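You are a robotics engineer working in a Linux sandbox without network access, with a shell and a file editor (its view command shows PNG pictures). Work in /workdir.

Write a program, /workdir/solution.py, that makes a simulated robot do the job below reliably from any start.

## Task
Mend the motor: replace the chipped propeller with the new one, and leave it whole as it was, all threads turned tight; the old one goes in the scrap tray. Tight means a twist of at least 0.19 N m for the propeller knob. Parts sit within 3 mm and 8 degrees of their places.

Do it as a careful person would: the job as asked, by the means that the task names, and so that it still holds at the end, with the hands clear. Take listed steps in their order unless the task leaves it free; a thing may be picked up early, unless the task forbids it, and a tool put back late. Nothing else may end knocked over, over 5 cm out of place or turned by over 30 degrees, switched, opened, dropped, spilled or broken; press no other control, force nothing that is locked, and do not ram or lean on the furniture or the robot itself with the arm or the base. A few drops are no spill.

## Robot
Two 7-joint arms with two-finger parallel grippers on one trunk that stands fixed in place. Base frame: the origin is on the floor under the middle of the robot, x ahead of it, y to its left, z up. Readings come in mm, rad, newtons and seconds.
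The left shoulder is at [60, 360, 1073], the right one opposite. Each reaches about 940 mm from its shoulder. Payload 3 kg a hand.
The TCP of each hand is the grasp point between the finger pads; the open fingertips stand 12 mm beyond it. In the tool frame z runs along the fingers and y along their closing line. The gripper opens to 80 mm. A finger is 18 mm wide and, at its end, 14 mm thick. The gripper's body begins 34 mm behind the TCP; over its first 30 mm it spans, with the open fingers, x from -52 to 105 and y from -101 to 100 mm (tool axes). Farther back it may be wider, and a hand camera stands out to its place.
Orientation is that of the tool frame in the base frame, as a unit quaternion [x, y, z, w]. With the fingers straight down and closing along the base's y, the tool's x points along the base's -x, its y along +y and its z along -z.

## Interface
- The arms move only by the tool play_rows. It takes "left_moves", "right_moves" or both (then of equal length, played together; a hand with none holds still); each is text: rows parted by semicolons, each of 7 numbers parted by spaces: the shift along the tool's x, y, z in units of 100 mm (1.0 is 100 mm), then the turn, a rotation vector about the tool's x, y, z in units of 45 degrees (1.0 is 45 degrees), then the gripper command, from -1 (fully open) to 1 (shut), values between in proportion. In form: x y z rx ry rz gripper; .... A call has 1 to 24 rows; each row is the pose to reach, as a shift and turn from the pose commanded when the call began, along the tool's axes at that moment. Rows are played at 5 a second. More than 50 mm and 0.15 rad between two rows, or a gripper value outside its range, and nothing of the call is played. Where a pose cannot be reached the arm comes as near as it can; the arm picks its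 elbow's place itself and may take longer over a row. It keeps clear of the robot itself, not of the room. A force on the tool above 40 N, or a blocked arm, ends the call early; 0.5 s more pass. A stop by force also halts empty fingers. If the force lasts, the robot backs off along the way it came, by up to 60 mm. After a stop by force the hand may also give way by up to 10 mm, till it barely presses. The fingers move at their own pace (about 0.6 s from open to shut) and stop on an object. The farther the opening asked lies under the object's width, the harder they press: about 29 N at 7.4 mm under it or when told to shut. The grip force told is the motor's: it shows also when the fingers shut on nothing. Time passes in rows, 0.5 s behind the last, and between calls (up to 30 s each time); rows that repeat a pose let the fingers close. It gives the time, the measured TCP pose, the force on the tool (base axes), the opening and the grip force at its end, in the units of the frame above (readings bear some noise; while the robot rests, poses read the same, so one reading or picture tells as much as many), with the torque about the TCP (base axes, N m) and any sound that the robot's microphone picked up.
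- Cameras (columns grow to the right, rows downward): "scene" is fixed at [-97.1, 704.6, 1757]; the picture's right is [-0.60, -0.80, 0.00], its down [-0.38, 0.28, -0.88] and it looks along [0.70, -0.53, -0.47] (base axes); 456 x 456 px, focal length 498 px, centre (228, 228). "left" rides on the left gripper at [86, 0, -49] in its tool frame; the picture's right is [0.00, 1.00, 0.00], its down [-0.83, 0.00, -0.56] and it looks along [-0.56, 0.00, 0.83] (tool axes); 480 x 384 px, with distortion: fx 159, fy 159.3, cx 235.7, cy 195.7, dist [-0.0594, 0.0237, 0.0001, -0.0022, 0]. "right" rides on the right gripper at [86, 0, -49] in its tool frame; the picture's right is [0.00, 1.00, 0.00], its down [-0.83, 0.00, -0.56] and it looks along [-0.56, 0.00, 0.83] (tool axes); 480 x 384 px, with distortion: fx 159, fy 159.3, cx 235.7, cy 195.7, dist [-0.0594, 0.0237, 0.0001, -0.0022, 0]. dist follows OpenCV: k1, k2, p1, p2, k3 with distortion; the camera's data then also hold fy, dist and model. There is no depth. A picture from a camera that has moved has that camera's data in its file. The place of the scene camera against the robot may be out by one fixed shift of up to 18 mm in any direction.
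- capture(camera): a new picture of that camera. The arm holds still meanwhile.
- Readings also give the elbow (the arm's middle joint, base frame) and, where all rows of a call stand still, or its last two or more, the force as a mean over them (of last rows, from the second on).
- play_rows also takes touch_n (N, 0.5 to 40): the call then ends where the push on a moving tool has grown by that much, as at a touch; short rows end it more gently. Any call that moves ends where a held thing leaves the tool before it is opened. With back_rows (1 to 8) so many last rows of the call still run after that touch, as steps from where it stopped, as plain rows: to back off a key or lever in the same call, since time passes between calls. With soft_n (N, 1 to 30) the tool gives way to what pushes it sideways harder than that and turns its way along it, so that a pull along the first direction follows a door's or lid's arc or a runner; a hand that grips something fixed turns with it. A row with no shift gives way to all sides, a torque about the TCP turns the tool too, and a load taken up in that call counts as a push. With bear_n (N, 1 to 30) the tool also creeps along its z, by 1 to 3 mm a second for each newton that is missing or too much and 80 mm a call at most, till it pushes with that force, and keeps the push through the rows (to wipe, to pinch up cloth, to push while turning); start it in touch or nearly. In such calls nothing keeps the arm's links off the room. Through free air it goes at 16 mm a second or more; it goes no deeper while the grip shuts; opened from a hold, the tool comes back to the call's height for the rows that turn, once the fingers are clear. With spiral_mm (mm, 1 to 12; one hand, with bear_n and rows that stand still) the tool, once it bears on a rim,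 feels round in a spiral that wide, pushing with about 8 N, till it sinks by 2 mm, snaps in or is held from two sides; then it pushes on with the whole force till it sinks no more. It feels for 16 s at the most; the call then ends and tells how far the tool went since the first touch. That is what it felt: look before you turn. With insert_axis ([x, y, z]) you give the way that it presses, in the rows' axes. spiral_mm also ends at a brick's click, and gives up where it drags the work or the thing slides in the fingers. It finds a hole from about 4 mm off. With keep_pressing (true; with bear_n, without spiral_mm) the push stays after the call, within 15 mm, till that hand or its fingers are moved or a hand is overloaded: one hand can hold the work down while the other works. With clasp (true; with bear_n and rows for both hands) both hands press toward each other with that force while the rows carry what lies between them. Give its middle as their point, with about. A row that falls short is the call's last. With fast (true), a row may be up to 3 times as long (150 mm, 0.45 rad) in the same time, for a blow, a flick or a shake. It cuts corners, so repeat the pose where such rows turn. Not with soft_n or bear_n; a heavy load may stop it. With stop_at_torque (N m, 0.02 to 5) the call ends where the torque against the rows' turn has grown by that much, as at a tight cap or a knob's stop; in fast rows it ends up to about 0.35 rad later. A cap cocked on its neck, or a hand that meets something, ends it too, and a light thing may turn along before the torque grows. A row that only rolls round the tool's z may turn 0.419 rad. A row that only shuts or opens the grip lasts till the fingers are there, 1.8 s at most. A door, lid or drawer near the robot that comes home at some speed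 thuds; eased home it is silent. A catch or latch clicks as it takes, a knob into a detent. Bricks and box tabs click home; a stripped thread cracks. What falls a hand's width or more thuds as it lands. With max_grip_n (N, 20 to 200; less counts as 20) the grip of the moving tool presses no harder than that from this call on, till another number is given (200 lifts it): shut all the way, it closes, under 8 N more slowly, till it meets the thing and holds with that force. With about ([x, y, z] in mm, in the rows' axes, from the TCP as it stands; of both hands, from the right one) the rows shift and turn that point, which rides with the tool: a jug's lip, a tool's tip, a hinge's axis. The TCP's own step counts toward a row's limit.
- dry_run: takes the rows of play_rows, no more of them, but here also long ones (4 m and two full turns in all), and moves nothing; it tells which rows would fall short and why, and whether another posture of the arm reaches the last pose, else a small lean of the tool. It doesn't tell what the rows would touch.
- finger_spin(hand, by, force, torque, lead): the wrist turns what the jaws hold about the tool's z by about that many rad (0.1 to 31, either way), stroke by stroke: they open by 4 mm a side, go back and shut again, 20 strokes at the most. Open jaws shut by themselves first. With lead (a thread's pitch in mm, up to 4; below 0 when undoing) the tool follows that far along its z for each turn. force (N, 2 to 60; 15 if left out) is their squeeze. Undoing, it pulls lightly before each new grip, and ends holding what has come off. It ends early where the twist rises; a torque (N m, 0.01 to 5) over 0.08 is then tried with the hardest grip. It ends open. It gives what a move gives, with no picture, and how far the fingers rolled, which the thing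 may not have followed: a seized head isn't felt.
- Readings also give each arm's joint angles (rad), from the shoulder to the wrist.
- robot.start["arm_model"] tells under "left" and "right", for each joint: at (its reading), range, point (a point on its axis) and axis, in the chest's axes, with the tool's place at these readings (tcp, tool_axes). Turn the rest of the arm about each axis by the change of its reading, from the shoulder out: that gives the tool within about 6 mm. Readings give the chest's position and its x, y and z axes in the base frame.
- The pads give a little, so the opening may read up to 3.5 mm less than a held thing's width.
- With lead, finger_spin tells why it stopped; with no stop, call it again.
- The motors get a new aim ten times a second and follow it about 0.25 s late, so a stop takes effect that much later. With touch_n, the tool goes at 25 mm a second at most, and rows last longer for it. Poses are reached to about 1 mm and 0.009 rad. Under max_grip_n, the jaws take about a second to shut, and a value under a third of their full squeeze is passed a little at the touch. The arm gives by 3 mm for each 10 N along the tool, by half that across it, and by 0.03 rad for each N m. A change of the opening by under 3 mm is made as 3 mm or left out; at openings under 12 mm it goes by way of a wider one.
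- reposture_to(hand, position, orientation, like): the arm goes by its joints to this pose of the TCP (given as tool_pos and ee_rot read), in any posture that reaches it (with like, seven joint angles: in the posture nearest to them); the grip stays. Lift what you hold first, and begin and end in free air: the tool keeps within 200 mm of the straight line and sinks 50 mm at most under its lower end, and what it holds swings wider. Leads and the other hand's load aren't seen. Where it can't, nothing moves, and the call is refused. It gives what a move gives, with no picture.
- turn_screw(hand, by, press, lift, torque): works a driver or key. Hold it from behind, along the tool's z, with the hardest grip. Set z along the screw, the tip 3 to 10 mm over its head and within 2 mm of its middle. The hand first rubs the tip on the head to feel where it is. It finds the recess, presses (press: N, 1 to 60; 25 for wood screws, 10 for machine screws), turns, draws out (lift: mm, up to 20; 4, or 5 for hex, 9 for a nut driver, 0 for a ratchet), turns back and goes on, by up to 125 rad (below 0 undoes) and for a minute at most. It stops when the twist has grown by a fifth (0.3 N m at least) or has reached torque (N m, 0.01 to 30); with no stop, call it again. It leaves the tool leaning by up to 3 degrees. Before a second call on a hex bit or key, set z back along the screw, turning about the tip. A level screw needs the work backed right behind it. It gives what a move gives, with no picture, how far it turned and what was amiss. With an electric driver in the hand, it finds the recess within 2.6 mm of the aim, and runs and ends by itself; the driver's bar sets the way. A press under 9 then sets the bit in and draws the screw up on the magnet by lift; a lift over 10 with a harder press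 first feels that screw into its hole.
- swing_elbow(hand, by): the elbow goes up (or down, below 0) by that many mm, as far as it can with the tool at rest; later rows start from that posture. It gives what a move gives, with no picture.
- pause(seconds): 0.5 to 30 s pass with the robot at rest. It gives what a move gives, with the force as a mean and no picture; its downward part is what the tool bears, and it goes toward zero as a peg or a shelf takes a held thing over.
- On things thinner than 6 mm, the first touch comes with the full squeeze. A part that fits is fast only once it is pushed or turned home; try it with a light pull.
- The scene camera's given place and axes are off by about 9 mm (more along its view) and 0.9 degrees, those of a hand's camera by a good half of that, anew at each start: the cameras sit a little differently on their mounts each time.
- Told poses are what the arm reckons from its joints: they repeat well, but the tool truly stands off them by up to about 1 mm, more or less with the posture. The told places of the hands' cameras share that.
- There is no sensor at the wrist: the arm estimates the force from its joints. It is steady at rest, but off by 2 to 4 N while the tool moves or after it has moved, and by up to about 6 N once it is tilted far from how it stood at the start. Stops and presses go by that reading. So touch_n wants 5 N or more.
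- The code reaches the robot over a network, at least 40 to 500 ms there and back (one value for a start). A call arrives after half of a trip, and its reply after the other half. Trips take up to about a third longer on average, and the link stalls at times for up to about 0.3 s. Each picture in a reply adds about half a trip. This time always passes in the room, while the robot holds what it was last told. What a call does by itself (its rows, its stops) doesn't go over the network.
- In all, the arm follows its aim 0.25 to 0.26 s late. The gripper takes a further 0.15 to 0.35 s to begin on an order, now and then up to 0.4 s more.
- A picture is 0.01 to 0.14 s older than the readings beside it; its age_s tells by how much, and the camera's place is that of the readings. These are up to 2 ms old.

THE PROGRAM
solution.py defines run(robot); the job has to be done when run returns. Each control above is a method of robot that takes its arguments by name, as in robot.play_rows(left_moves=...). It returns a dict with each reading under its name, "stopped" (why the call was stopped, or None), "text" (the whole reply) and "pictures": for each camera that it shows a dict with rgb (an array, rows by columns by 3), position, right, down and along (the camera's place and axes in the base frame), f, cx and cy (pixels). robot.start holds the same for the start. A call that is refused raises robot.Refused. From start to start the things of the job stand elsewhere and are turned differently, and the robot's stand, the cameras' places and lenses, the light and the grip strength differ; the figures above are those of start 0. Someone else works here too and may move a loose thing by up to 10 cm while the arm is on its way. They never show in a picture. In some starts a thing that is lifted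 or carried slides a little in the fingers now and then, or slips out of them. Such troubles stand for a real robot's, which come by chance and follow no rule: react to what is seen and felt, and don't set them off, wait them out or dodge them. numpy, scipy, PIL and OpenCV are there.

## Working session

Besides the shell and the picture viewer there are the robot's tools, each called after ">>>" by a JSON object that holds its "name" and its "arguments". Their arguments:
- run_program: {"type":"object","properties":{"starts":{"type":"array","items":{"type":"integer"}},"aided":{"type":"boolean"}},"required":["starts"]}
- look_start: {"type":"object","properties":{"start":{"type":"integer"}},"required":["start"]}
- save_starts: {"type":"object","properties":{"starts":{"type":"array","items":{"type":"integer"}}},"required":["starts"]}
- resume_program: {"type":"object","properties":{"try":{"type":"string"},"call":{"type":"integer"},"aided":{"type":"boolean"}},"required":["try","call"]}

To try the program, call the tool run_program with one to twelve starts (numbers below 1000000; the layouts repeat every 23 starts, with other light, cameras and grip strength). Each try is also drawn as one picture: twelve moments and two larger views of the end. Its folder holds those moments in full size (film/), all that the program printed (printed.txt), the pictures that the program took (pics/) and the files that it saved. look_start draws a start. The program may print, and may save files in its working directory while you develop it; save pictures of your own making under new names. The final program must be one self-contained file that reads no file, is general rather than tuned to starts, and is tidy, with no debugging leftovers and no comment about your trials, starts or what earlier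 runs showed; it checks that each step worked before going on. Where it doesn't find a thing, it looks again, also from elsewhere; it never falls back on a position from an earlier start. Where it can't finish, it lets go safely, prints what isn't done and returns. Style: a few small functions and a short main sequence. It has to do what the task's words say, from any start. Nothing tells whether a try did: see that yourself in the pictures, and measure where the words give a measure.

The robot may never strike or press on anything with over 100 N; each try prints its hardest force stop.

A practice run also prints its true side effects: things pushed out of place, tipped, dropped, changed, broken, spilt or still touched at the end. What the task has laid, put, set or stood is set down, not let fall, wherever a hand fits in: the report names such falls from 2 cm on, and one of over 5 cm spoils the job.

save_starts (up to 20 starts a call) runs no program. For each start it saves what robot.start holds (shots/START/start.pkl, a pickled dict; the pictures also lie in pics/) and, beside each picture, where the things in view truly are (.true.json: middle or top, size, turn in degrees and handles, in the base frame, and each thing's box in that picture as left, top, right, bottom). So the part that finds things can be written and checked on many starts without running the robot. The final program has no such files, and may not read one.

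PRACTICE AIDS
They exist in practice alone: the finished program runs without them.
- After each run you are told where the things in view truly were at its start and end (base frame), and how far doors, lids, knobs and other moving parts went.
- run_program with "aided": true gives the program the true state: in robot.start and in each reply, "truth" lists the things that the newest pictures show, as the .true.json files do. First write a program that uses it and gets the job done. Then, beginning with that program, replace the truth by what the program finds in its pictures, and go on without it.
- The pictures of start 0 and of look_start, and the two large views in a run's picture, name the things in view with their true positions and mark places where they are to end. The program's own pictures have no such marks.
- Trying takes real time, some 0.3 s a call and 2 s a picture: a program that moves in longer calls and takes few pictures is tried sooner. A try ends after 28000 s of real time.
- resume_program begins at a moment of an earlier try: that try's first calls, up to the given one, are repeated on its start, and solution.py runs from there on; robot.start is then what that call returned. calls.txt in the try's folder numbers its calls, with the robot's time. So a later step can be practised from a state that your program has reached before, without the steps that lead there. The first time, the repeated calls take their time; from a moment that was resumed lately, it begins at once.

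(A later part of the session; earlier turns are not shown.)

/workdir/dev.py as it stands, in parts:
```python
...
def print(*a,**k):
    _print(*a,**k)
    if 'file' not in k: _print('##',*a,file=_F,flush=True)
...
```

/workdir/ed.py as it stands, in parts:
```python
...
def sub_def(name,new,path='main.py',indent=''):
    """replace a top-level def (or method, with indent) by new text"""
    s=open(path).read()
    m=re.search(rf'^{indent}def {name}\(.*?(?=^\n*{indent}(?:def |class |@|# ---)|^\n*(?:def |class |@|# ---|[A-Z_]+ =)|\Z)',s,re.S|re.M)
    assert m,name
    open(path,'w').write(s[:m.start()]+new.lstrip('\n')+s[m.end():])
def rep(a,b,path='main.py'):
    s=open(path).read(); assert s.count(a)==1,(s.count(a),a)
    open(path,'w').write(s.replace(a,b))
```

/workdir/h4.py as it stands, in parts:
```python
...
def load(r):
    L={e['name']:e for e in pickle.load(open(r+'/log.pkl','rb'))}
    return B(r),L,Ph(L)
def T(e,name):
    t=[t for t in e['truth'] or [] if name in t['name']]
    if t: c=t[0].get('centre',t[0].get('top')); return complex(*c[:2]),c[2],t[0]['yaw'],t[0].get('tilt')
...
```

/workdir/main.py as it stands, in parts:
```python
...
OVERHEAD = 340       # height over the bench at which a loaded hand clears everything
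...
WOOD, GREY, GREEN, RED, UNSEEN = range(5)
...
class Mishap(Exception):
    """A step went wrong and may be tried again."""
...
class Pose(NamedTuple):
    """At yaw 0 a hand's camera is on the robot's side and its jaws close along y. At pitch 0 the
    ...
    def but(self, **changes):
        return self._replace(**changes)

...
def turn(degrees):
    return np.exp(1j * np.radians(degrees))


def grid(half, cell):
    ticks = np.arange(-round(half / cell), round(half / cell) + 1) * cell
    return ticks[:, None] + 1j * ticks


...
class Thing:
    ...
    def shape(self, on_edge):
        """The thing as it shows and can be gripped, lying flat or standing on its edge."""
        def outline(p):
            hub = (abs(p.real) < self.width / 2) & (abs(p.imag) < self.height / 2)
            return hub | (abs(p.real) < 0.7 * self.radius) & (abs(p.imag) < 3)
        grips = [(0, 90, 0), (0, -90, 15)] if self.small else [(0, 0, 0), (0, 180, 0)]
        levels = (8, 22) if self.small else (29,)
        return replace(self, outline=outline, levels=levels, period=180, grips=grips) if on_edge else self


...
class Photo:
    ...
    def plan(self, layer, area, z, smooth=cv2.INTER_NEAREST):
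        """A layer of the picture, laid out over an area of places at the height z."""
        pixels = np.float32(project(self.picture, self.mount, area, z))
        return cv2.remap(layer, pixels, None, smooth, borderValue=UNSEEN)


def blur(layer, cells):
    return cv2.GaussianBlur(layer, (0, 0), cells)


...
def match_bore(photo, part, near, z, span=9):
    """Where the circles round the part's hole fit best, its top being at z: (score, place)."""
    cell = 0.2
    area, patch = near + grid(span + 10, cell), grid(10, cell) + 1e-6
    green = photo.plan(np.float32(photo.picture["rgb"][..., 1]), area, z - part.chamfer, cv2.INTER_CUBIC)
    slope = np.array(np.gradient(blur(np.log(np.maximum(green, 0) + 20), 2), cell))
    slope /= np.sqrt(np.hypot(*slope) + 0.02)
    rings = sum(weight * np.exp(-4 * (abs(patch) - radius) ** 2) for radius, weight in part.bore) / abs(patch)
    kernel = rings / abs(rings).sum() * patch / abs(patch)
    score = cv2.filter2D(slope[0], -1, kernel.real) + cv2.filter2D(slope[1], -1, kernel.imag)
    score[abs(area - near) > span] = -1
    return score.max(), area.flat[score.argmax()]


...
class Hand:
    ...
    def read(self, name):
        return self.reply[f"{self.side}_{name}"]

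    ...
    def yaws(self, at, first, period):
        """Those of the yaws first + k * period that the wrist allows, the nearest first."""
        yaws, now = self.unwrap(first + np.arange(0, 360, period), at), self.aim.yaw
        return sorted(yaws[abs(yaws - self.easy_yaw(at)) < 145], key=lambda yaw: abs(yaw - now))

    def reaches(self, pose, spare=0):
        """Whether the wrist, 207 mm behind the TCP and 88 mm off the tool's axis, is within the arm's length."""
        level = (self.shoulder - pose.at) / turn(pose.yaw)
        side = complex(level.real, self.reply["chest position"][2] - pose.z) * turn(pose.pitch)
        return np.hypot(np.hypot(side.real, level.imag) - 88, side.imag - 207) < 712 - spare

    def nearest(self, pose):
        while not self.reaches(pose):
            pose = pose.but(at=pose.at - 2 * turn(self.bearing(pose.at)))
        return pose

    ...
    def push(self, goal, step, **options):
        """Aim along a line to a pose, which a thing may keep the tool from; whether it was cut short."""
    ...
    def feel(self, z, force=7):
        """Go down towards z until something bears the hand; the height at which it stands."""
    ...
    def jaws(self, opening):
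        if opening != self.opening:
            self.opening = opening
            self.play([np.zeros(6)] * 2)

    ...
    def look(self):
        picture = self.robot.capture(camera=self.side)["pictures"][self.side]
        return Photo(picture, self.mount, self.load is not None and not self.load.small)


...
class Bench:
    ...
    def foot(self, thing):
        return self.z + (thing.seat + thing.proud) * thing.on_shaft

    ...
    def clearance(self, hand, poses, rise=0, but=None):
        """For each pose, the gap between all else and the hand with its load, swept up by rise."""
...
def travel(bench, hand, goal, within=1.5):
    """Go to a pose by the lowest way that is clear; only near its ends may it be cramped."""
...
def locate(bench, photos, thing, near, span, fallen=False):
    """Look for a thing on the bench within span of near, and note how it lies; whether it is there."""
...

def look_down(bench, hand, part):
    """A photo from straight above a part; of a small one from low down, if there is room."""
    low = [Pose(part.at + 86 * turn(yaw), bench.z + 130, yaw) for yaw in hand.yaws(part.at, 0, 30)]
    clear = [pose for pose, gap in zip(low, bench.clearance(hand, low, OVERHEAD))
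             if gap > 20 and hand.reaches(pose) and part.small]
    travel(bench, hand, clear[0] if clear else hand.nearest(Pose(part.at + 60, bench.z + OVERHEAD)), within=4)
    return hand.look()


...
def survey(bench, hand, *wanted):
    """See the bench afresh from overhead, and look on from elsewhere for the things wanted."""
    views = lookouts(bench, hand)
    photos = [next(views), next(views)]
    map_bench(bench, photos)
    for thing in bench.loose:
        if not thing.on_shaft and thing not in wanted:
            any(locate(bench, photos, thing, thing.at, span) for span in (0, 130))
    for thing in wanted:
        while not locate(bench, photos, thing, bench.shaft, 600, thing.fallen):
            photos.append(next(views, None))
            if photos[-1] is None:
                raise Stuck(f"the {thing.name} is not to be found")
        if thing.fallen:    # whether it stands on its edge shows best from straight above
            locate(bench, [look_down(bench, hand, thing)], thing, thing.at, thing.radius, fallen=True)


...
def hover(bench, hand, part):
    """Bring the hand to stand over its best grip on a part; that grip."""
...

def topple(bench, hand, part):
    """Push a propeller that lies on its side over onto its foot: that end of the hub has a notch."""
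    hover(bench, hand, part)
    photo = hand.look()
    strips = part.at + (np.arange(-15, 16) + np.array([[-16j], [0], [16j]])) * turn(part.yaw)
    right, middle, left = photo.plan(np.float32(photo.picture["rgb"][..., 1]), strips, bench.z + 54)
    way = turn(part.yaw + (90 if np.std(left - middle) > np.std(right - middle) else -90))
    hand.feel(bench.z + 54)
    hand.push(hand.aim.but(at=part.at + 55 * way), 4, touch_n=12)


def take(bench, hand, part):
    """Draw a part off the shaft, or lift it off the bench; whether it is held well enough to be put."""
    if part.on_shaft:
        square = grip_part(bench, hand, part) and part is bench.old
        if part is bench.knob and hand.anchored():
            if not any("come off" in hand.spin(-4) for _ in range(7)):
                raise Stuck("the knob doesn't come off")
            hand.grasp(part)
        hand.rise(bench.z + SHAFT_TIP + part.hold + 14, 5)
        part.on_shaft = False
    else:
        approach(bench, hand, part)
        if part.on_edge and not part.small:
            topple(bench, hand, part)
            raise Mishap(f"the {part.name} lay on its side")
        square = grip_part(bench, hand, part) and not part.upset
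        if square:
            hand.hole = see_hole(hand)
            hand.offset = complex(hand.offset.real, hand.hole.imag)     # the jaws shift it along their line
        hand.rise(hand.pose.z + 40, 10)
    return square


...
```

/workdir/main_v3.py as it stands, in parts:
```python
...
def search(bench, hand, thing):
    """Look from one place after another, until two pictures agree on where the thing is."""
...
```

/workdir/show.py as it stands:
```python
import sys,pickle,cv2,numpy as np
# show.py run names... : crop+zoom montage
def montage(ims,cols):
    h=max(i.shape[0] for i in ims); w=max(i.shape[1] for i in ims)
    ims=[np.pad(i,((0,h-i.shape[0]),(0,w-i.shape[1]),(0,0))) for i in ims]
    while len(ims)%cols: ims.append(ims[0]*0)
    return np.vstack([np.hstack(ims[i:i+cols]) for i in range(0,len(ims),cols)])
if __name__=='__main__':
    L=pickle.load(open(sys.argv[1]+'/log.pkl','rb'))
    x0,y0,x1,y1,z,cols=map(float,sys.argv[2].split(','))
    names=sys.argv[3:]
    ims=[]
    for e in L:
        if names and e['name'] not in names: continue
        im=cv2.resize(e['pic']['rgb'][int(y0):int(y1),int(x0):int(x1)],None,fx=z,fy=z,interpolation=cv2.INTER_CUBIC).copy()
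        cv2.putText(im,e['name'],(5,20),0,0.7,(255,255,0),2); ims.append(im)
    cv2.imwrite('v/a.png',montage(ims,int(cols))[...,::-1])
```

```bash
cd /workdir && cat x2.py; echo ------; cat dev.py; echo ------; cat ev.py; echo -----
```

```text
def run(robot):
    b = Bench(robot)
    b.z, b.shaft, b.yaw = 740.2985509094033, (699.317644234693+126.74778214389951j), 6.0
    for h, m in zip(b.hands, [[2.230021667338877, 2.852370736856195, -0.5535975589460417, -0.0016972343171831068, -0.0033106753403392523, -0.002719783579284813], [-3.984199074098772, 3.237841083684626, -5.524348097301209, 0.002332956106495455, -0.009486043223761278, -0.00434166613059452]]): h.mount[:] = m
    b.tray.at, b.tray.yaw = 610-101j, -96
    b.old.at, b.old.yaw = 612-100j, -92
    b.new.at, b.new.yaw = 694+454j, -25
    b.knob.at, b.washer.at = 592+299j, 531+275j
    b.new.fallen = True
    b.worker.opening = 0
    try:
        recover(b, b.worker, b.new, b.worker)
        bring(b, b.new, fit_propeller)
        print("all done")
    except (Mishap, Stuck, robot.Refused) as trouble:
        print("Stopped", trouble)
------


# ================= practice logging (not in the final program)
import pickle as _pk, sys as _sys, traceback as _tb, time as _tm
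_LOG=[]; _F=open('trace.txt','w'); _T={}; _B=[]
def _p(*a): print(*a,file=_F,flush=True)
def _c(p): return 'None' if p is None else f'({p.real:.1f},{p.imag:.1f})'
def _tr(name):
    t=[v for k,v in _T.items() if name in k]
    return f"T{t[0].get('centre',t[0].get('top'))} y{t[0]['yaw']} t{t[0].get('tilt')}" if t else ''
class _Proxy:
    def __init__(s,r): s.r=r; s.start=r.start; s.Refused=r.Refused; s.n=0; s.last=r.start
    def __getattr__(s,name):
        def f(**kw):
            rep=getattr(s.r,name)(**kw); s.n+=1
            for t in rep.get('truth') or []: _T[t['name']]=t
            st=[fr.name for fr in _tb.extract_stack() if fr.name in globals() and fr.name[0]!='_' and fr.name not in('run','bring')]
            who='/'.join(st[-2:])
            if name=='dry_run': _p(s.n,who,rep['text']); return rep
            if name=='capture':
                _LOG.append(dict(name=f'{s.n}',who=who,side=kw['camera'],pic=rep['pictures'][kw['camera']],truth=rep.get('truth'),rep={k:v for k,v in s.last.items() if k!='pictures'}))
                _p(s.n,who,'capture',kw['camera']); return rep
            s.last=rep; h=kw.get('hand') or ('left' if 'left_moves' in kw else 'right')
            y,pi,ro=(Rotation.from_quat(rep[h+'_ee_rot'])*Pose(0,0).axes()).as_euler('ZYX',degrees=True)
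            ex=[l[:130] for l in rep['text'].split('\n') if not l.startswith(('left_','right_','chest','clock','left joints','right joints','stops so far','head pan'))]
            ex=['touch' if 'changed by as much' in l else l for l in ex]
            ld=[x.load for x in _B[0].hands if x.side==h][0] if _B else None
            _p(s.n,who,h[0],f"t{rep['clock']:.0f}",rep[h+'_tool_pos'],f"y{y:.1f}"+(f' p{pi:.0f}' if abs(pi)>1.5 else '')+(f' r{ro:.0f}' if abs(ro)>1.5 else ''),'F',rep[h+'_force'],'Tz',rep[h+'_ft_torque'][2],'w',rep[h+'_width'],rep[h+'_grasp_force'],' '.join(f'{k}={v}' for k,v in kw.items() if k in('touch_n','bear_n','spiral_mm','stop_at_torque','torque')),ex or '',_tr(ld.name) if ld else _tr('knob') if name=='finger_spin' else '')
            return rep
        return f
def _wrap(name,say):
    f=globals()[name]
    def _g(*a,**k):
        del _S[:],_SB[:]
        r=f(*a,**k); _p('  >',name,say(r,*a)); return r
    globals()[name]=_g
_S=[]; _SB=[]; _SA=[]
_mo=match_outline
def match_outline(*a,**k):
    r=_mo(*a,**k); _S.append(round(float(r[0]),2)); return r
_mb=match_bore
def match_bore(*a,**k):
    r=_mb(*a,**k); _SA.append(round(float(r[0]),2)); return r
def _st(t): return f'{_c(t.at)} y{t.yaw:.1f}'+' EDGE'*bool(t.on_edge)+' UPSET'*bool(t.upset)+' '+_tr(t.name)
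_wrap('locate',lambda r,b,ph,t,near,span,*a:f'{t.name} {r} n{len(ph)} s{span} {_S[1::2]} {_st(t)}')
_wrap('inspect',lambda r,b,h,t:f'{t.name} {r} bore {_SA[-1-(t is b.knob):]} {_st(t)}')
_wrap('spot_motor',lambda r,b:f'{_c(b.shaft)} {b.z} {b.worker.side} {_tr("chipped")}')
_wrap('sight_knob',lambda r,b,h,*a:f'{h.side} n={r} {_c(b.shaft)} {b.z:.1f} mount {h.mount[:3].round(1)} {np.degrees(h.mount[3:]).round(2)} res {[round(float(np.linalg.norm(project(p.picture,h.mount,b.shaft,b.z+290)-u)),2) for p,u in h.sights]}')
_wrap('find_things',lambda r,b:f'{_c(b.shaft)} z {b.z:.1f} old {b.old.yaw} knob {b.knob.yaw} {_tr("chipped")}')
_wrap('see_hole',lambda r,h:f'bore {_SA[-1]:.2f} offset {_c(r)} {_tr(h.load.name)}')
_wrap('probe',lambda r,b,t,*a:f'{t.name} proud {t.proud:.1f}')
_wrap('hover',lambda r,b,h,t:f'{t.name} {_c(r.at)} y{r.yaw:.0f} p{r.pitch} gap {b.clearance(h,[r],40,but=t)[0]:.0f}')
_bi=Bench.__init__
def _init(s,r): _bi(s,r); _B.append(s)
Bench.__init__=_init
_print=print
def print(*a,**k):
    _print(*a,**k)
    if 'file' not in k: _print('##',*a,file=_F,flush=True)
_run=run
def run(robot):
    try: _run(_Proxy(robot))
    finally:
        b=_B[0]; _p('cpu',_tm.process_time())
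        for e in _LOG: e['mount']=([h.mount for h in b.hands if h.side==e['side']]+[np.zeros(6)])[0]
        _pk.dump(_LOG,open('log.pkl','wb'))
        _pk.dump(dict(z=b.z,shaft=b.shaft,yaw=b.yaw,area=b.area,room=b.room,worker=b.worker.side,mounts=[h.mount for h in b.hands]),open('bench.pkl','wb'))
------
import sys,glob,re,pickle
for r in sorted(glob.glob(f'runs/{sys.argv[1]}_*')):
    T=open(r+'/trace.txt').read().split('\n'); last={}
    for e in pickle.load(open(r+'/log.pkl','rb')):
        for t in e['truth'] or []: last[t['name']]=t
    o=[f"TILT {k} {t.get('tilt')}" for k,t in last.items() if (t.get('tilt') or 0)>3]
    for i,l in enumerate(T):
        w=l.split()
        if 'passed its limit' in l: o.append(f"FORCE {w[0]} {w[1]} "+re.search(r'at (\d+) N',l)[1])
        if 'out of reach' in l and not any('reach' in x for x in o): o.append(f"reach {w[0]} {w[1]}")
        if l.startswith('## Try') and 'slipped' in l:
            p=T[i-1]; name=l.split('the ')[1].split(' slipped')[0]
            nxt=[x for x in T[i:] if x.startswith('  > locate '+name) or x.startswith('## Done')][0]
            o.append(f"slip {name} #{p.split()[0]} z{float(re.search(r'(\d+\.\d)\]',p)[1]):.0f} -> "+(nxt[nxt.find('T['):].replace('.0','').replace(', ',',') if 'T[' in nxt else 'shaft'))
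    n=sum(' p55' in l and 'set_down' in l and 'touch_n' in l for l in T)
    if n: o.append(f'tips {n}')
    if o: print(r.split('start')[1],'; '.join(o))
-----
```

```bash
cd /workdir && cat c6.py; cat h4.py; ls runs | tail -8
```

```text
from h4 import *
from show import montage
ims=[]
for r in sys.argv[1:]:
  b,L,P=load('runs/'+r); tr=open(f'runs/{r}/trace.txt').read().split('\n')
  for k,e in L.items():
    if 'topple' in e['who']:
        i=[i for i,l in enumerate(tr) if l.startswith(k+' ')][0]; m=re.search(r'\(([-\d.]+),([-\d.]+)\) y(-?\d+)',[l for l in tr[:i] if 'hover' in l][-1]); at=complex(float(m[1]),float(m[2])); y=float(m[3])
        im=P[k].plan(P[k].picture['rgb'],at+grid(35,.5)*turn(y),794,cv2.INTER_CUBIC); im=np.uint8(255*(im/255)**.7)
        im[70,::8]=(255,0,0); cv2.putText(im,k,(3,12),0,.4,(255,255,0)); ims.append(im)
cv2.imwrite('v/a.png',montage(ims,7)[...,::-1])
import pickle,sys,time,re,glob
from main import *
import main
class FakeRobot:
    def __init__(s,n): s.start=pickle.load(open(f'shots/{n%23}/start.pkl','rb'))
def B(r):
    b=Bench(FakeRobot(int(r.split('start')[1]))); d=pickle.load(open(r+'/bench.pkl','rb'))
    b.z,b.shaft,b.yaw,b.area,b.room=[d[k] for k in 'z shaft yaw area room'.split()]
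    if d['worker']=='right': b.worker,b.helper=b.helper,b.worker
    for p in (b.knob,b.washer,b.old): p.at,p.on_shaft=b.shaft,True
    b.old.yaw=b.yaw-90
    return b
class Ph(dict):
    def __init__(s,L): s.L=L
    def __missing__(s,k):
        e=s.L[str(k)]; s[k]=Photo(e['pic'],e['mount'],e['rep'][e['side']+'_grasp_force']>8 and e['rep'][e['side']+'_width']>45); return s[k]
def load(r):
    L={e['name']:e for e in pickle.load(open(r+'/log.pkl','rb'))}
    return B(r),L,Ph(L)
def T(e,name):
    t=[t for t in e['truth'] or [] if name in t['name']]
    if t: c=t[0].get('centre',t[0].get('top')); return complex(*c[:2]),c[2],t[0]['yaw'],t[0].get('tilt')
_mo=main.match_outline; S=[]
def mo(*a,**k):
    r=_mo(*a,**k); S.append(r); return r
main.match_outline=mo
def why(b,hand,pose,rise=0,but=None):
    A=np.array(hand.balls(pose)).T; So=b.solids(but)
    r=sorted((np.hypot(max(abs(a[0]-s[0])-s[1],0),max(a[1].real-s[3],s[2]-a[1].real-rise,0))-a[2].real,i,j) for i,a in enumerate(A) for j,s in enumerate(So))[0]
    s=So[r[2]]; return round(r[0],1),(WRIST+GRIPPER+['load']*6)[r[1]],np.round((s[0]-b.shaft)/turn(b.yaw)),s[1],round(s[2]-b.z),round(s[3]-b.z)
022_start56
022_start57
022_start58
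022_start59
022_start60
023_start59
024_start59
025_start59
```

```bash
cd /workdir && cat > c7.py <<'EOF'
from h4 import *
from show import montage
ims=[]
for r in sys.argv[1:]:
  b,L,P=load('runs/'+r); tr=open(f'runs/{r}/trace.txt').read().split('\n')
  for k,e in L.items():
    if 'topple' in e['who']:
        i=[i for i,l in enumerate(tr) if l.startswith(k+' ')][0]; m=re.search(r'\(([-\d.]+),([-\d.]+)\) y(-?\d+)',[l for l in tr[:i] if 'hover' in l][-1]); at=complex(float(m[1]),float(m[2])); y=float(m[3])
        t=T(e,'prop new') or T(e,'new')
        im=P[k].plan(P[k].picture['rgb'],at+grid(35,.25)*turn(y),794,cv2.INTER_CUBIC); im=np.uint8(255*(im/255)**.7)
        top=P[k].plan(np.float32(P[k].picture['rgb'][...,1]),at+grid(22,1)*turn(y),794,cv2.INTER_LINEAR)
        step=abs(np.diff(blur(np.log(top+10),1.2),2,axis=0))[12:-12]
        prof=step.max(0)
        print(r,k,np.round((t[0]-at)/turn(y),1),t[2],t[3],y,(prof[::3]*1000).astype(int))
        im[140,::8]=(255,0,0); cv2.putText(im,k,(3,12),0,.4,(255,255,0)); ims.append(im)
cv2.imwrite('v/a.png',montage(ims,4)[...,::-1])
EOF
python3 c7.py 023_start59 024_start59 025_start59
```

```text
025_start59 13 (-0.1-0.3j) -48.0 88 -51.0 [  4  10   7   8  10  18  21  23  26  30  32  60 153 131  48]
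025_start59 28 (1.4+0.5j) -51.0 88 -53.0 [  4   9   8  10   8   8   9  10  15  19  19  33 116 115  67]
025_start59 45 (2.6+0.7j) -53.0 88 -55.0 [  3   5   9   5   9   7   8  10  13  21  23  24  80 131  79]
025_start59 62 (2.3+0.5j) -55.0 88 -58.0 [  1   8  11   7   9   6   9   7   9   9   9  17  55 102  69]
025_start59 80 (3.4+0.3j) -58.0 88 -61.0 [  3   3   8   5  10   8   6   8   9   8  11  26  98 114  42]
025_start59 101 (2.1+0.3j) -61.0 88 -64.0 [  5   6  11   7   8   6   7   7   7   8   9  14 110 134  65]
025_start59 147 (6.5+0.6j) -64.0 88 -65.0 [ 3  4  3  8  5  3  5  5  5  5  5 11 46 47 31]
```

View /workdir/v/a.png

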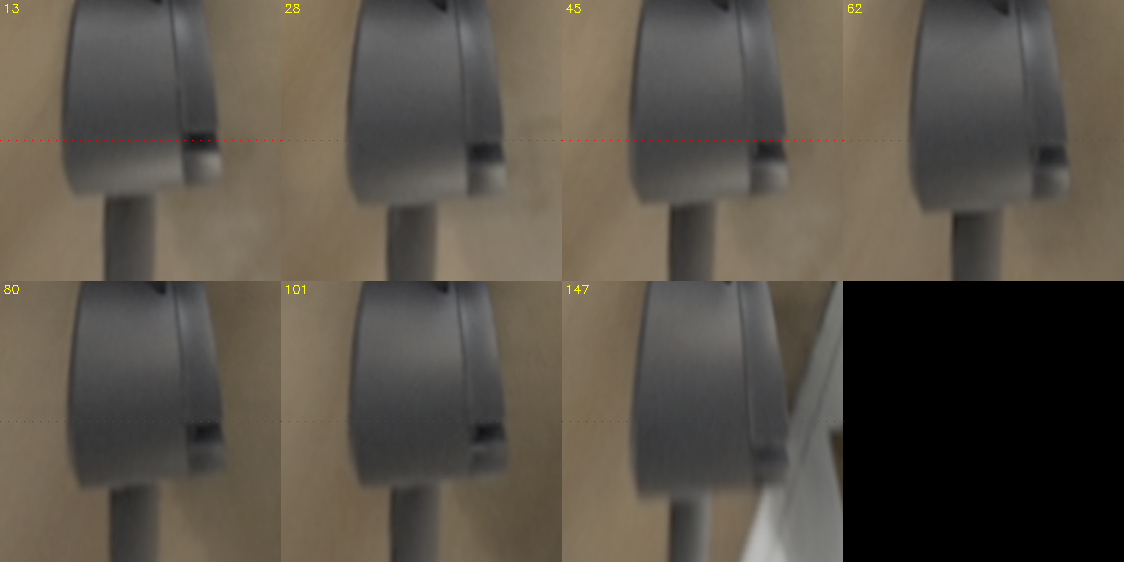

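```bash
cd /workdir && cat > e1.py <<'EOF'
from ed import *
sub_def('topple','''def topple(bench, hand, part):
    """Push a propeller that lies on its side over onto its foot: that end of the hub has a notch."""
    hand.jaws(80)
    hover(bench, hand, part)
    flank = hand.look().shading(part.at + grid(17, 1)[6:26] * turn(part.yaw), bench.z + part.width)
    dents = np.diff(blur(flank, 1.2), 2, axis=0).max(0)
    way = turn(part.yaw + (90 if dents[-5:].sum() > dents[:5].sum() else -90))
    hand.feel(bench.z + 52)
    for ahead, height in ((16, 52), (42, 70), (70, 70)):
        hand.push(hand.aim.but(at=part.at + ahead * way, z=bench.z + height), 3, touch_n=12)
''')
rep('''        return cv2.remap(layer, pixels, None, smooth, borderValue=UNSEEN)
''','''        return cv2.remap(layer, pixels, None, smooth, borderValue=UNSEEN)

    def shading(self, area, z):
        green = self.plan(np.float32(self.picture["rgb"][..., 1]), area, z, cv2.INTER_CUBIC)
        return np.log(np.maximum(green, 0) + 20)
''')
rep('''    green = photo.plan(np.float32(photo.picture["rgb"][..., 1]), area, z - part.chamfer, cv2.INTER_CUBIC)
    slope = np.array(np.gradient(blur(np.log(np.maximum(green, 0) + 20), 2), cell))
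''','''    slope = np.array(np.gradient(blur(photo.shading(area, z - part.chamfer), 2), cell))
''')
EOF
python3 e1.py && cat ed.py && cat main.py x2.py dev.py > solution.py && python3 -c "import solution"
```

```text
import re
def sub_def(name,new,path='main.py',indent=''):
    """replace a top-level def (or method, with indent) by new text"""
    s=open(path).read()
    m=re.search(rf'^{indent}def {name}\(.*?(?=^\n*{indent}(?:def |class |@|# ---)|^\n*(?:def |class |@|# ---|[A-Z_]+ =)|\Z)',s,re.S|re.M)
    assert m,name
    open(path,'w').write(s[:m.start()]+new.lstrip('\n')+s[m.end():])
def rep(a,b,path='main.py'):
    s=open(path).read(); assert s.count(a)==1,(s.count(a),a)
    open(path,'w').write(s.replace(a,b))
```

>>> {"name": "resume_program", "arguments": {"try": "022_start59", "call": 217, "aided": true}}

```text
start 59: the program ran to its end; ended at 1029 s after 149 calls; force stops 0; side effects: none; picture: runs/026_start59/film.png
truly, at the start (base frame, mm): new propeller middle [694.0, 454.0, 760.0], turned -25.0 degrees; anode washer middle [699.0, 127.0, 1008.0], turned -84.0 degrees; propeller knob middle [700.0, 124.0, 1022.0], turned -84.0 degrees; chipped propeller middle [699.0, 127.0, 983.0], turned -84.0 degrees; scrap tray top [610.0, -101.0, 744.0], turned -96.0 degrees
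truly, at the end (base frame, mm): new propeller middle [760.0, 480.0, 769.0], turned -64.0 degrees; anode washer middle [531.0, 275.0, 745.0], turned -107.0 degrees; propeller knob middle [592.0, 299.0, 748.0], turned -2.0 degrees; chipped propeller middle [612.0, -100.0, 764.0], turned -92.0 degrees; scrap tray top [610.0, -101.0, 744.0], turned -96.0 degrees; scrap tray middle [610.0, -101.0, 754.0], turned -96.0 degrees
Trying again: the new propeller lay on its side.
Trying again: the new propeller lay on its side.
Trying again: the new propeller lay on its side.
Trying again: the new propeller lay on its side.
Trying again: the new propeller lay on its side.
Trying again: the new propeller lay on its side.
Trying again: the new propeller lay on its side.
Stopped the new propeller is not to be found
```

```bash
cd /workdir && sed -n 1,60p runs/026_start59/trace.txt | cut -c1-190
```

```text
1 recover l t651 [746.0, 252.9, 1120.7] y0.2 F [-1.0, -0.2, 0.7] Tz 0.22 w 70.9 0.2   
2 lookouts/travel l t652 [552.0, 282.3, 1119.5] y0.1 F [1.9, 0.9, -1.7] Tz 0.18 w 70.9 0.1   
3 survey/lookouts l t655 [551.8, 282.3, 1120.0] y0.1 F [0.2, -0.4, 1.0] Tz -0.05 w 70.9 0.1   
4 survey/lookouts l t656 [552.1, 282.5, 1119.8] y0.1 F [0.3, -0.2, 0.9] Tz -0.02 w 79.9 0.0   
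5 survey/lookouts capture left
6 lookouts/travel l t659 [588.2, -56.1, 1119.8] y0.3 F [0.4, 3.3, -0.3] Tz 0.06 w 79.9 0.2   
7 survey/lookouts capture left
  > locate scrap tray True n2 s0 [0.81] (610.0,-101.0) y-96.0 T[610.0, -101.0, 754.0] y-96.0 t0
  > locate chipped propeller True n2 s0 [0.78] (610.5,-101.5) y-91.0 T[612.0, -100.0, 764.0] y-92.0 t0
  > locate knob True n2 s0 [0.86] (588.7,296.3) y-1.0 T[592.0, 299.0, 748.0] y-2.0 t0
  > locate washer True n2 s0 [0.94] (530.3,274.3) y-0.6 T[531.0, 275.0, 745.0] y-107.0 t0
  > locate new propeller False n2 s600 [0.29, 0.6] (694.0,454.0) y-25.0 T[659.0, 416.0, 769.0] y-48.0 t88
8 lookouts/travel l t666 [441.9, 99.0, 1119.5] y0.2 F [-0.4, 1.2, -1.0] Tz 0.1 w 79.9 0.0   
9 survey/lookouts capture left
  > locate new propeller True n3 s600 [0.37, 0.63] (660.8,418.2) y-124.0 EDGE UPSET T[659.0, 416.0, 769.0] y-48.0 t88
10 look_down/travel l t673 [720.9, 417.5, 1080.2] y0.2 F [0.3, -0.4, -1.5] Tz 0.23 w 79.9 0.1   
11 survey/look_down capture left
  > locate new propeller True n1 s102 [0.0, 0.86] (657.2,416.7) y-51.0 EDGE UPSET T[659.0, 416.0, 769.0] y-48.0 t88
12 hover/travel l t678 [656.9, 416.3, 813.7] y-50.9 F [-0.2, 0.9, 0.2] Tz 0.22 w 79.9 0.0   
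  > hover new propeller (657.2,416.7) y-51 p0 gap 61
13 take/topple capture left
14 take/topple l t680 [657.3, 416.2, 791.6] y-50.8 F [0.6, 1.2, 0.4] Tz 0.05 w 79.9 0.1 touch_n=7  
15 take/topple l t682 [669.9, 426.6, 791.7] y-50.8 F [-2.5, -0.7, -1.3] Tz 0.2 w 79.9 0.1 touch_n=12  
16 take/topple l t685 [690.1, 443.6, 809.9] y-50.8 F [-0.9, 0.6, -1.6] Tz 0.19 w 79.9 0.1 touch_n=12  
17 take/topple l t688 [711.4, 460.9, 809.7] y-50.8 F [-1.7, 1.3, 0.0] Tz 0.11 w 79.9 0.1 touch_n=12  
## Trying again: the new propeller lay on its side.
18 recover l t688 [711.5, 460.7, 817.8] y-50.8 F [-0.8, 0.4, -1.1] Tz 0.16 w 79.9 0.1   
19 lookouts/travel l t694 [552.0, 281.8, 1119.7] y0.1 F [0.9, 2.5, 0.0] Tz 0.03 w 79.9 0.0   
20 survey/lookouts capture left
21 lookouts/travel l t696 [588.0, -55.7, 1119.3] y0.0 F [-1.1, 1.3, -1.0] Tz 0.21 w 79.9 0.1   
22 survey/lookouts capture left
  > locate scrap tray True n2 s0 [0.81] (610.0,-101.0) y-96.0 T[610.0, -101.0, 754.0] y-96.0 t0
  > locate chipped propeller True n2 s0 [0.8] (610.5,-101.5) y-91.0 T[612.0, -100.0, 764.0] y-92.0 t0
  > locate knob True n2 s0 [0.85] (588.7,296.0) y-2.0 T[592.0, 299.0, 748.0] y-2.0 t0
  > locate washer True n2 s0 [0.94] (530.8,273.9) y-1.2 T[531.0, 275.0, 745.0] y-107.0 t0
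  > locate new propeller False n2 s600 [0.31, 0.59] (657.2,416.7) y-51.0 EDGE UPSET T[673.0, 427.0, 769.0] y-50.0 t88
23 lookouts/travel l t703 [441.1, 98.8, 1119.4] y0.0 F [-2.1, 0.6, 0.3] Tz 0.01 w 79.9 0.1   
24 survey/lookouts capture left
  > locate new propeller True n3 s600 [0.41, 0.65] (674.3,428.8) y-123.0 EDGE UPSET T[673.0, 427.0, 769.0] y-50.0 t88
25 look_down/travel l t710 [734.8, 427.5, 1080.5] y-0.1 F [-1.2, 0.9, -0.8] Tz 0.22 w 79.9 0.0   
26 survey/look_down capture left
  > locate new propeller True n1 s102 [0.03, 0.88] (671.4,426.7) y-53.0 EDGE UPSET T[673.0, 427.0, 769.0] y-50.0 t88
27 hover/travel l t715 [671.3, 426.7, 812.6] y-52.9 F [1.1, -0.4, -0.7] Tz 0.28 w 79.9 0.0   
  > hover new propeller (671.4,426.7) y-53 p0 gap 70
28 take/topple capture left
29 take/topple l t717 [671.3, 426.7, 792.0] y-52.9 F [1.2, 1.4, 1.0] Tz 0.33 w 79.9 0.0 touch_n=7  
30 take/topple l t719 [684.5, 436.1, 792.1] y-52.9 F [-0.8, -2.3, -0.7] Tz 0.18 w 79.9 0.0 touch_n=12  
31 take/topple l t722 [705.4, 452.2, 809.6] y-52.9 F [-0.5, 1.0, -0.5] Tz 0.14 w 79.9 0.2 touch_n=12  
32 take/topple l t724 [727.2, 469.0, 809.9] y-52.9 F [-2.7, -0.1, -1.4] Tz 0.14 w 79.9 0.0 touch_n=12  
## Trying again: the new propeller lay on its side.
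33 recover l t725 [727.1, 468.9, 818.3] y-52.9 F [-0.5, 0.6, -1.7] Tz 0.07 w 79.9 0.1   
34 lookouts/travel l t730 [552.3, 282.3, 1119.7] y-0.2 F [1.9, 0.6, 0.0] Tz 0.18 w 79.9 0.0   
35 survey/lookouts capture left
36 lookouts/travel l t733 [588.1, -56.1, 1120.0] y-0.2 F [-0.9, 3.5, 1.2] Tz 0.1 w 79.9 0.1   
37 survey/lookouts capture left
  > locate scrap tray True n2 s0 [0.79] (610.0,-101.0) y-96.0 T[610.0, -101.0, 754.0] y-96.0 t0
  > locate chipped propeller True n2 s0 [0.78] (610.5,-101.5) y-91.0 T[612.0, -100.0, 764.0] y-92.0 t0
  > locate knob True n2 s0 [0.87] (588.1,296.3) y1.0 T[592.0, 299.0, 748.0] y-2.0 t0
  > locate washer True n2 s0 [0.93] (531.2,275.0) y-1.8 T[531.0, 275.0, 745.0] y-107.0 t0
  > locate new propeller False n2 s600 [0.32, 0.56] (671.4,426.7) y-53.0 EDGE UPSET T[686.0, 437.0, 769.0] y-53.0 t88
```

```bash
cd /workdir && cat > e1.py <<'EOF'
from ed import *
sub_def('topple','')
rep('''        if part.on_edge and not part.small:
            topple(bench, hand, part)
            raise Mishap(f"the {part.name} lay on its side")
''','')
rep('''else [(0, 0, 0), (0, 180, 0)]''','''else [(16j, 90, 0)]''')
rep('''def look_down(bench, hand, part):
    """A photo from straight above a part; of a small one from low down, if there is room."""
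    low = [Pose(part.at + 86 * turn(yaw), bench.z + 130, yaw) for yaw in hand.yaws(part.at, 0, 30)]
    clear = [pose for pose, gap in zip(low, bench.clearance(hand, low, OVERHEAD))
             if gap > 20 and hand.reaches(pose) and part.small]
    travel(bench, hand, clear[0] if clear else hand.nearest(Pose(part.at + 60, bench.z + OVERHEAD)), within=4)
    return hand.look()
''','''def look_down(bench, hand, at, height):
    """A photo from straight above a place, from that height if there is room."""
    poses = [Pose(at + 86 * turn(yaw), bench.z + height, yaw) for yaw in hand.yaws(at, 0, 30)]
    gaps = bench.clearance(hand, poses, OVERHEAD)
    clear = [pose for pose, gap in zip(poses, gaps) if gap > 20 and hand.reaches(pose)]
    travel(bench, hand, clear[0] if clear else hand.nearest(Pose(at + 60, bench.z + OVERHEAD)), within=4)
    return hand.look()


def see_landing(bench, hand, part):
    """See whether a fallen part stands on its edge; a propeller's own y then points to its notched foot."""
    photo = look_down(bench, hand, part.at, 130 if part.small else OVERHEAD)
    locate(bench, [photo], part, part.at, part.radius, fallen=True)
    if part.on_edge and not part.small:
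        flank = part.at + grid(17, 1)[8:-8] * turn(part.yaw)
        shading = look_down(bench, hand, part.at, 110).shading(flank, bench.z + part.width)
        dents = np.diff(blur(shading, 1.2), 2, axis=0).max(0)
        part.yaw += 180 * (dents[:5].sum() > dents[-5:].sum())
''')
rep('''        if thing.fallen:    # whether it stands on its edge shows best from straight above
            locate(bench, [look_down(bench, hand, thing)], thing, thing.at, thing.radius, fallen=True)
''','''        if thing.fallen:
            see_landing(bench, hand, thing)
''')
EOF
python3 e1.py && grep -n -B4 -A3 "^def take" main.py; cat main.py x2.py dev.py > solution.py && python3 -c "import solution"
```

```text
774-
775-
776-
777-
778:def take(bench, hand, part):
779-    """Draw a part off the shaft, or lift it off the bench; whether it is held well enough to be put."""
780-    if part.on_shaft:
781-        square = grip_part(bench, hand, part) and part is bench.old
```

>>> {"name": "resume_program", "arguments": {"try": "022_start59", "call": 217, "aided": true}}

```text
start 59: the program ran to its end; ended at 1513 s after 454 calls; force stops 1, the hardest at 40 N; side effects: prop new is still touched; picture: runs/027_start59/film.png
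truly, at the start (base frame, mm): new propeller middle [694.0, 454.0, 760.0], turned -25.0 degrees; anode washer middle [699.0, 127.0, 1008.0], turned -84.0 degrees; propeller knob middle [700.0, 124.0, 1022.0], turned -84.0 degrees; chipped propeller middle [699.0, 127.0, 983.0], turned -84.0 degrees; scrap tray top [610.0, -101.0, 744.0], turned -96.0 degrees
truly, at the end (base frame, mm): new propeller middle [655.0, 410.0, 760.0], turned 25.0 degrees; anode washer middle [539.0, 289.0, 745.0], turned -114.0 degrees; propeller knob middle [592.0, 299.0, 748.0], turned -2.0 degrees; chipped propeller middle [612.0, -100.0, 764.0], turned -92.0 degrees; scrap tray top [610.0, -101.0, 744.0], turned -96.0 degrees; propeller leaflet middle [954.0, 461.0, 873.0], turned -82.0 degrees
Trying again: the fingers missed the new propeller.
Trying again: the fingers missed the new propeller.
Trying again: the fingers missed the new propeller.
Trying again: the fingers missed the new propeller.
Trying again: the new propeller slipped out of the fingers.
Trying again: the new propeller isn't on its seat.
Trying again: the new propeller isn't on its seat.
Trying again: something is in the way of the new propeller.
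Trying again: something is in the way of the new propeller.
Trying again: something is in the way of the new propeller.
Trying again: something is in the way of the new propeller.
Stopped too many tries with the new propeller
```

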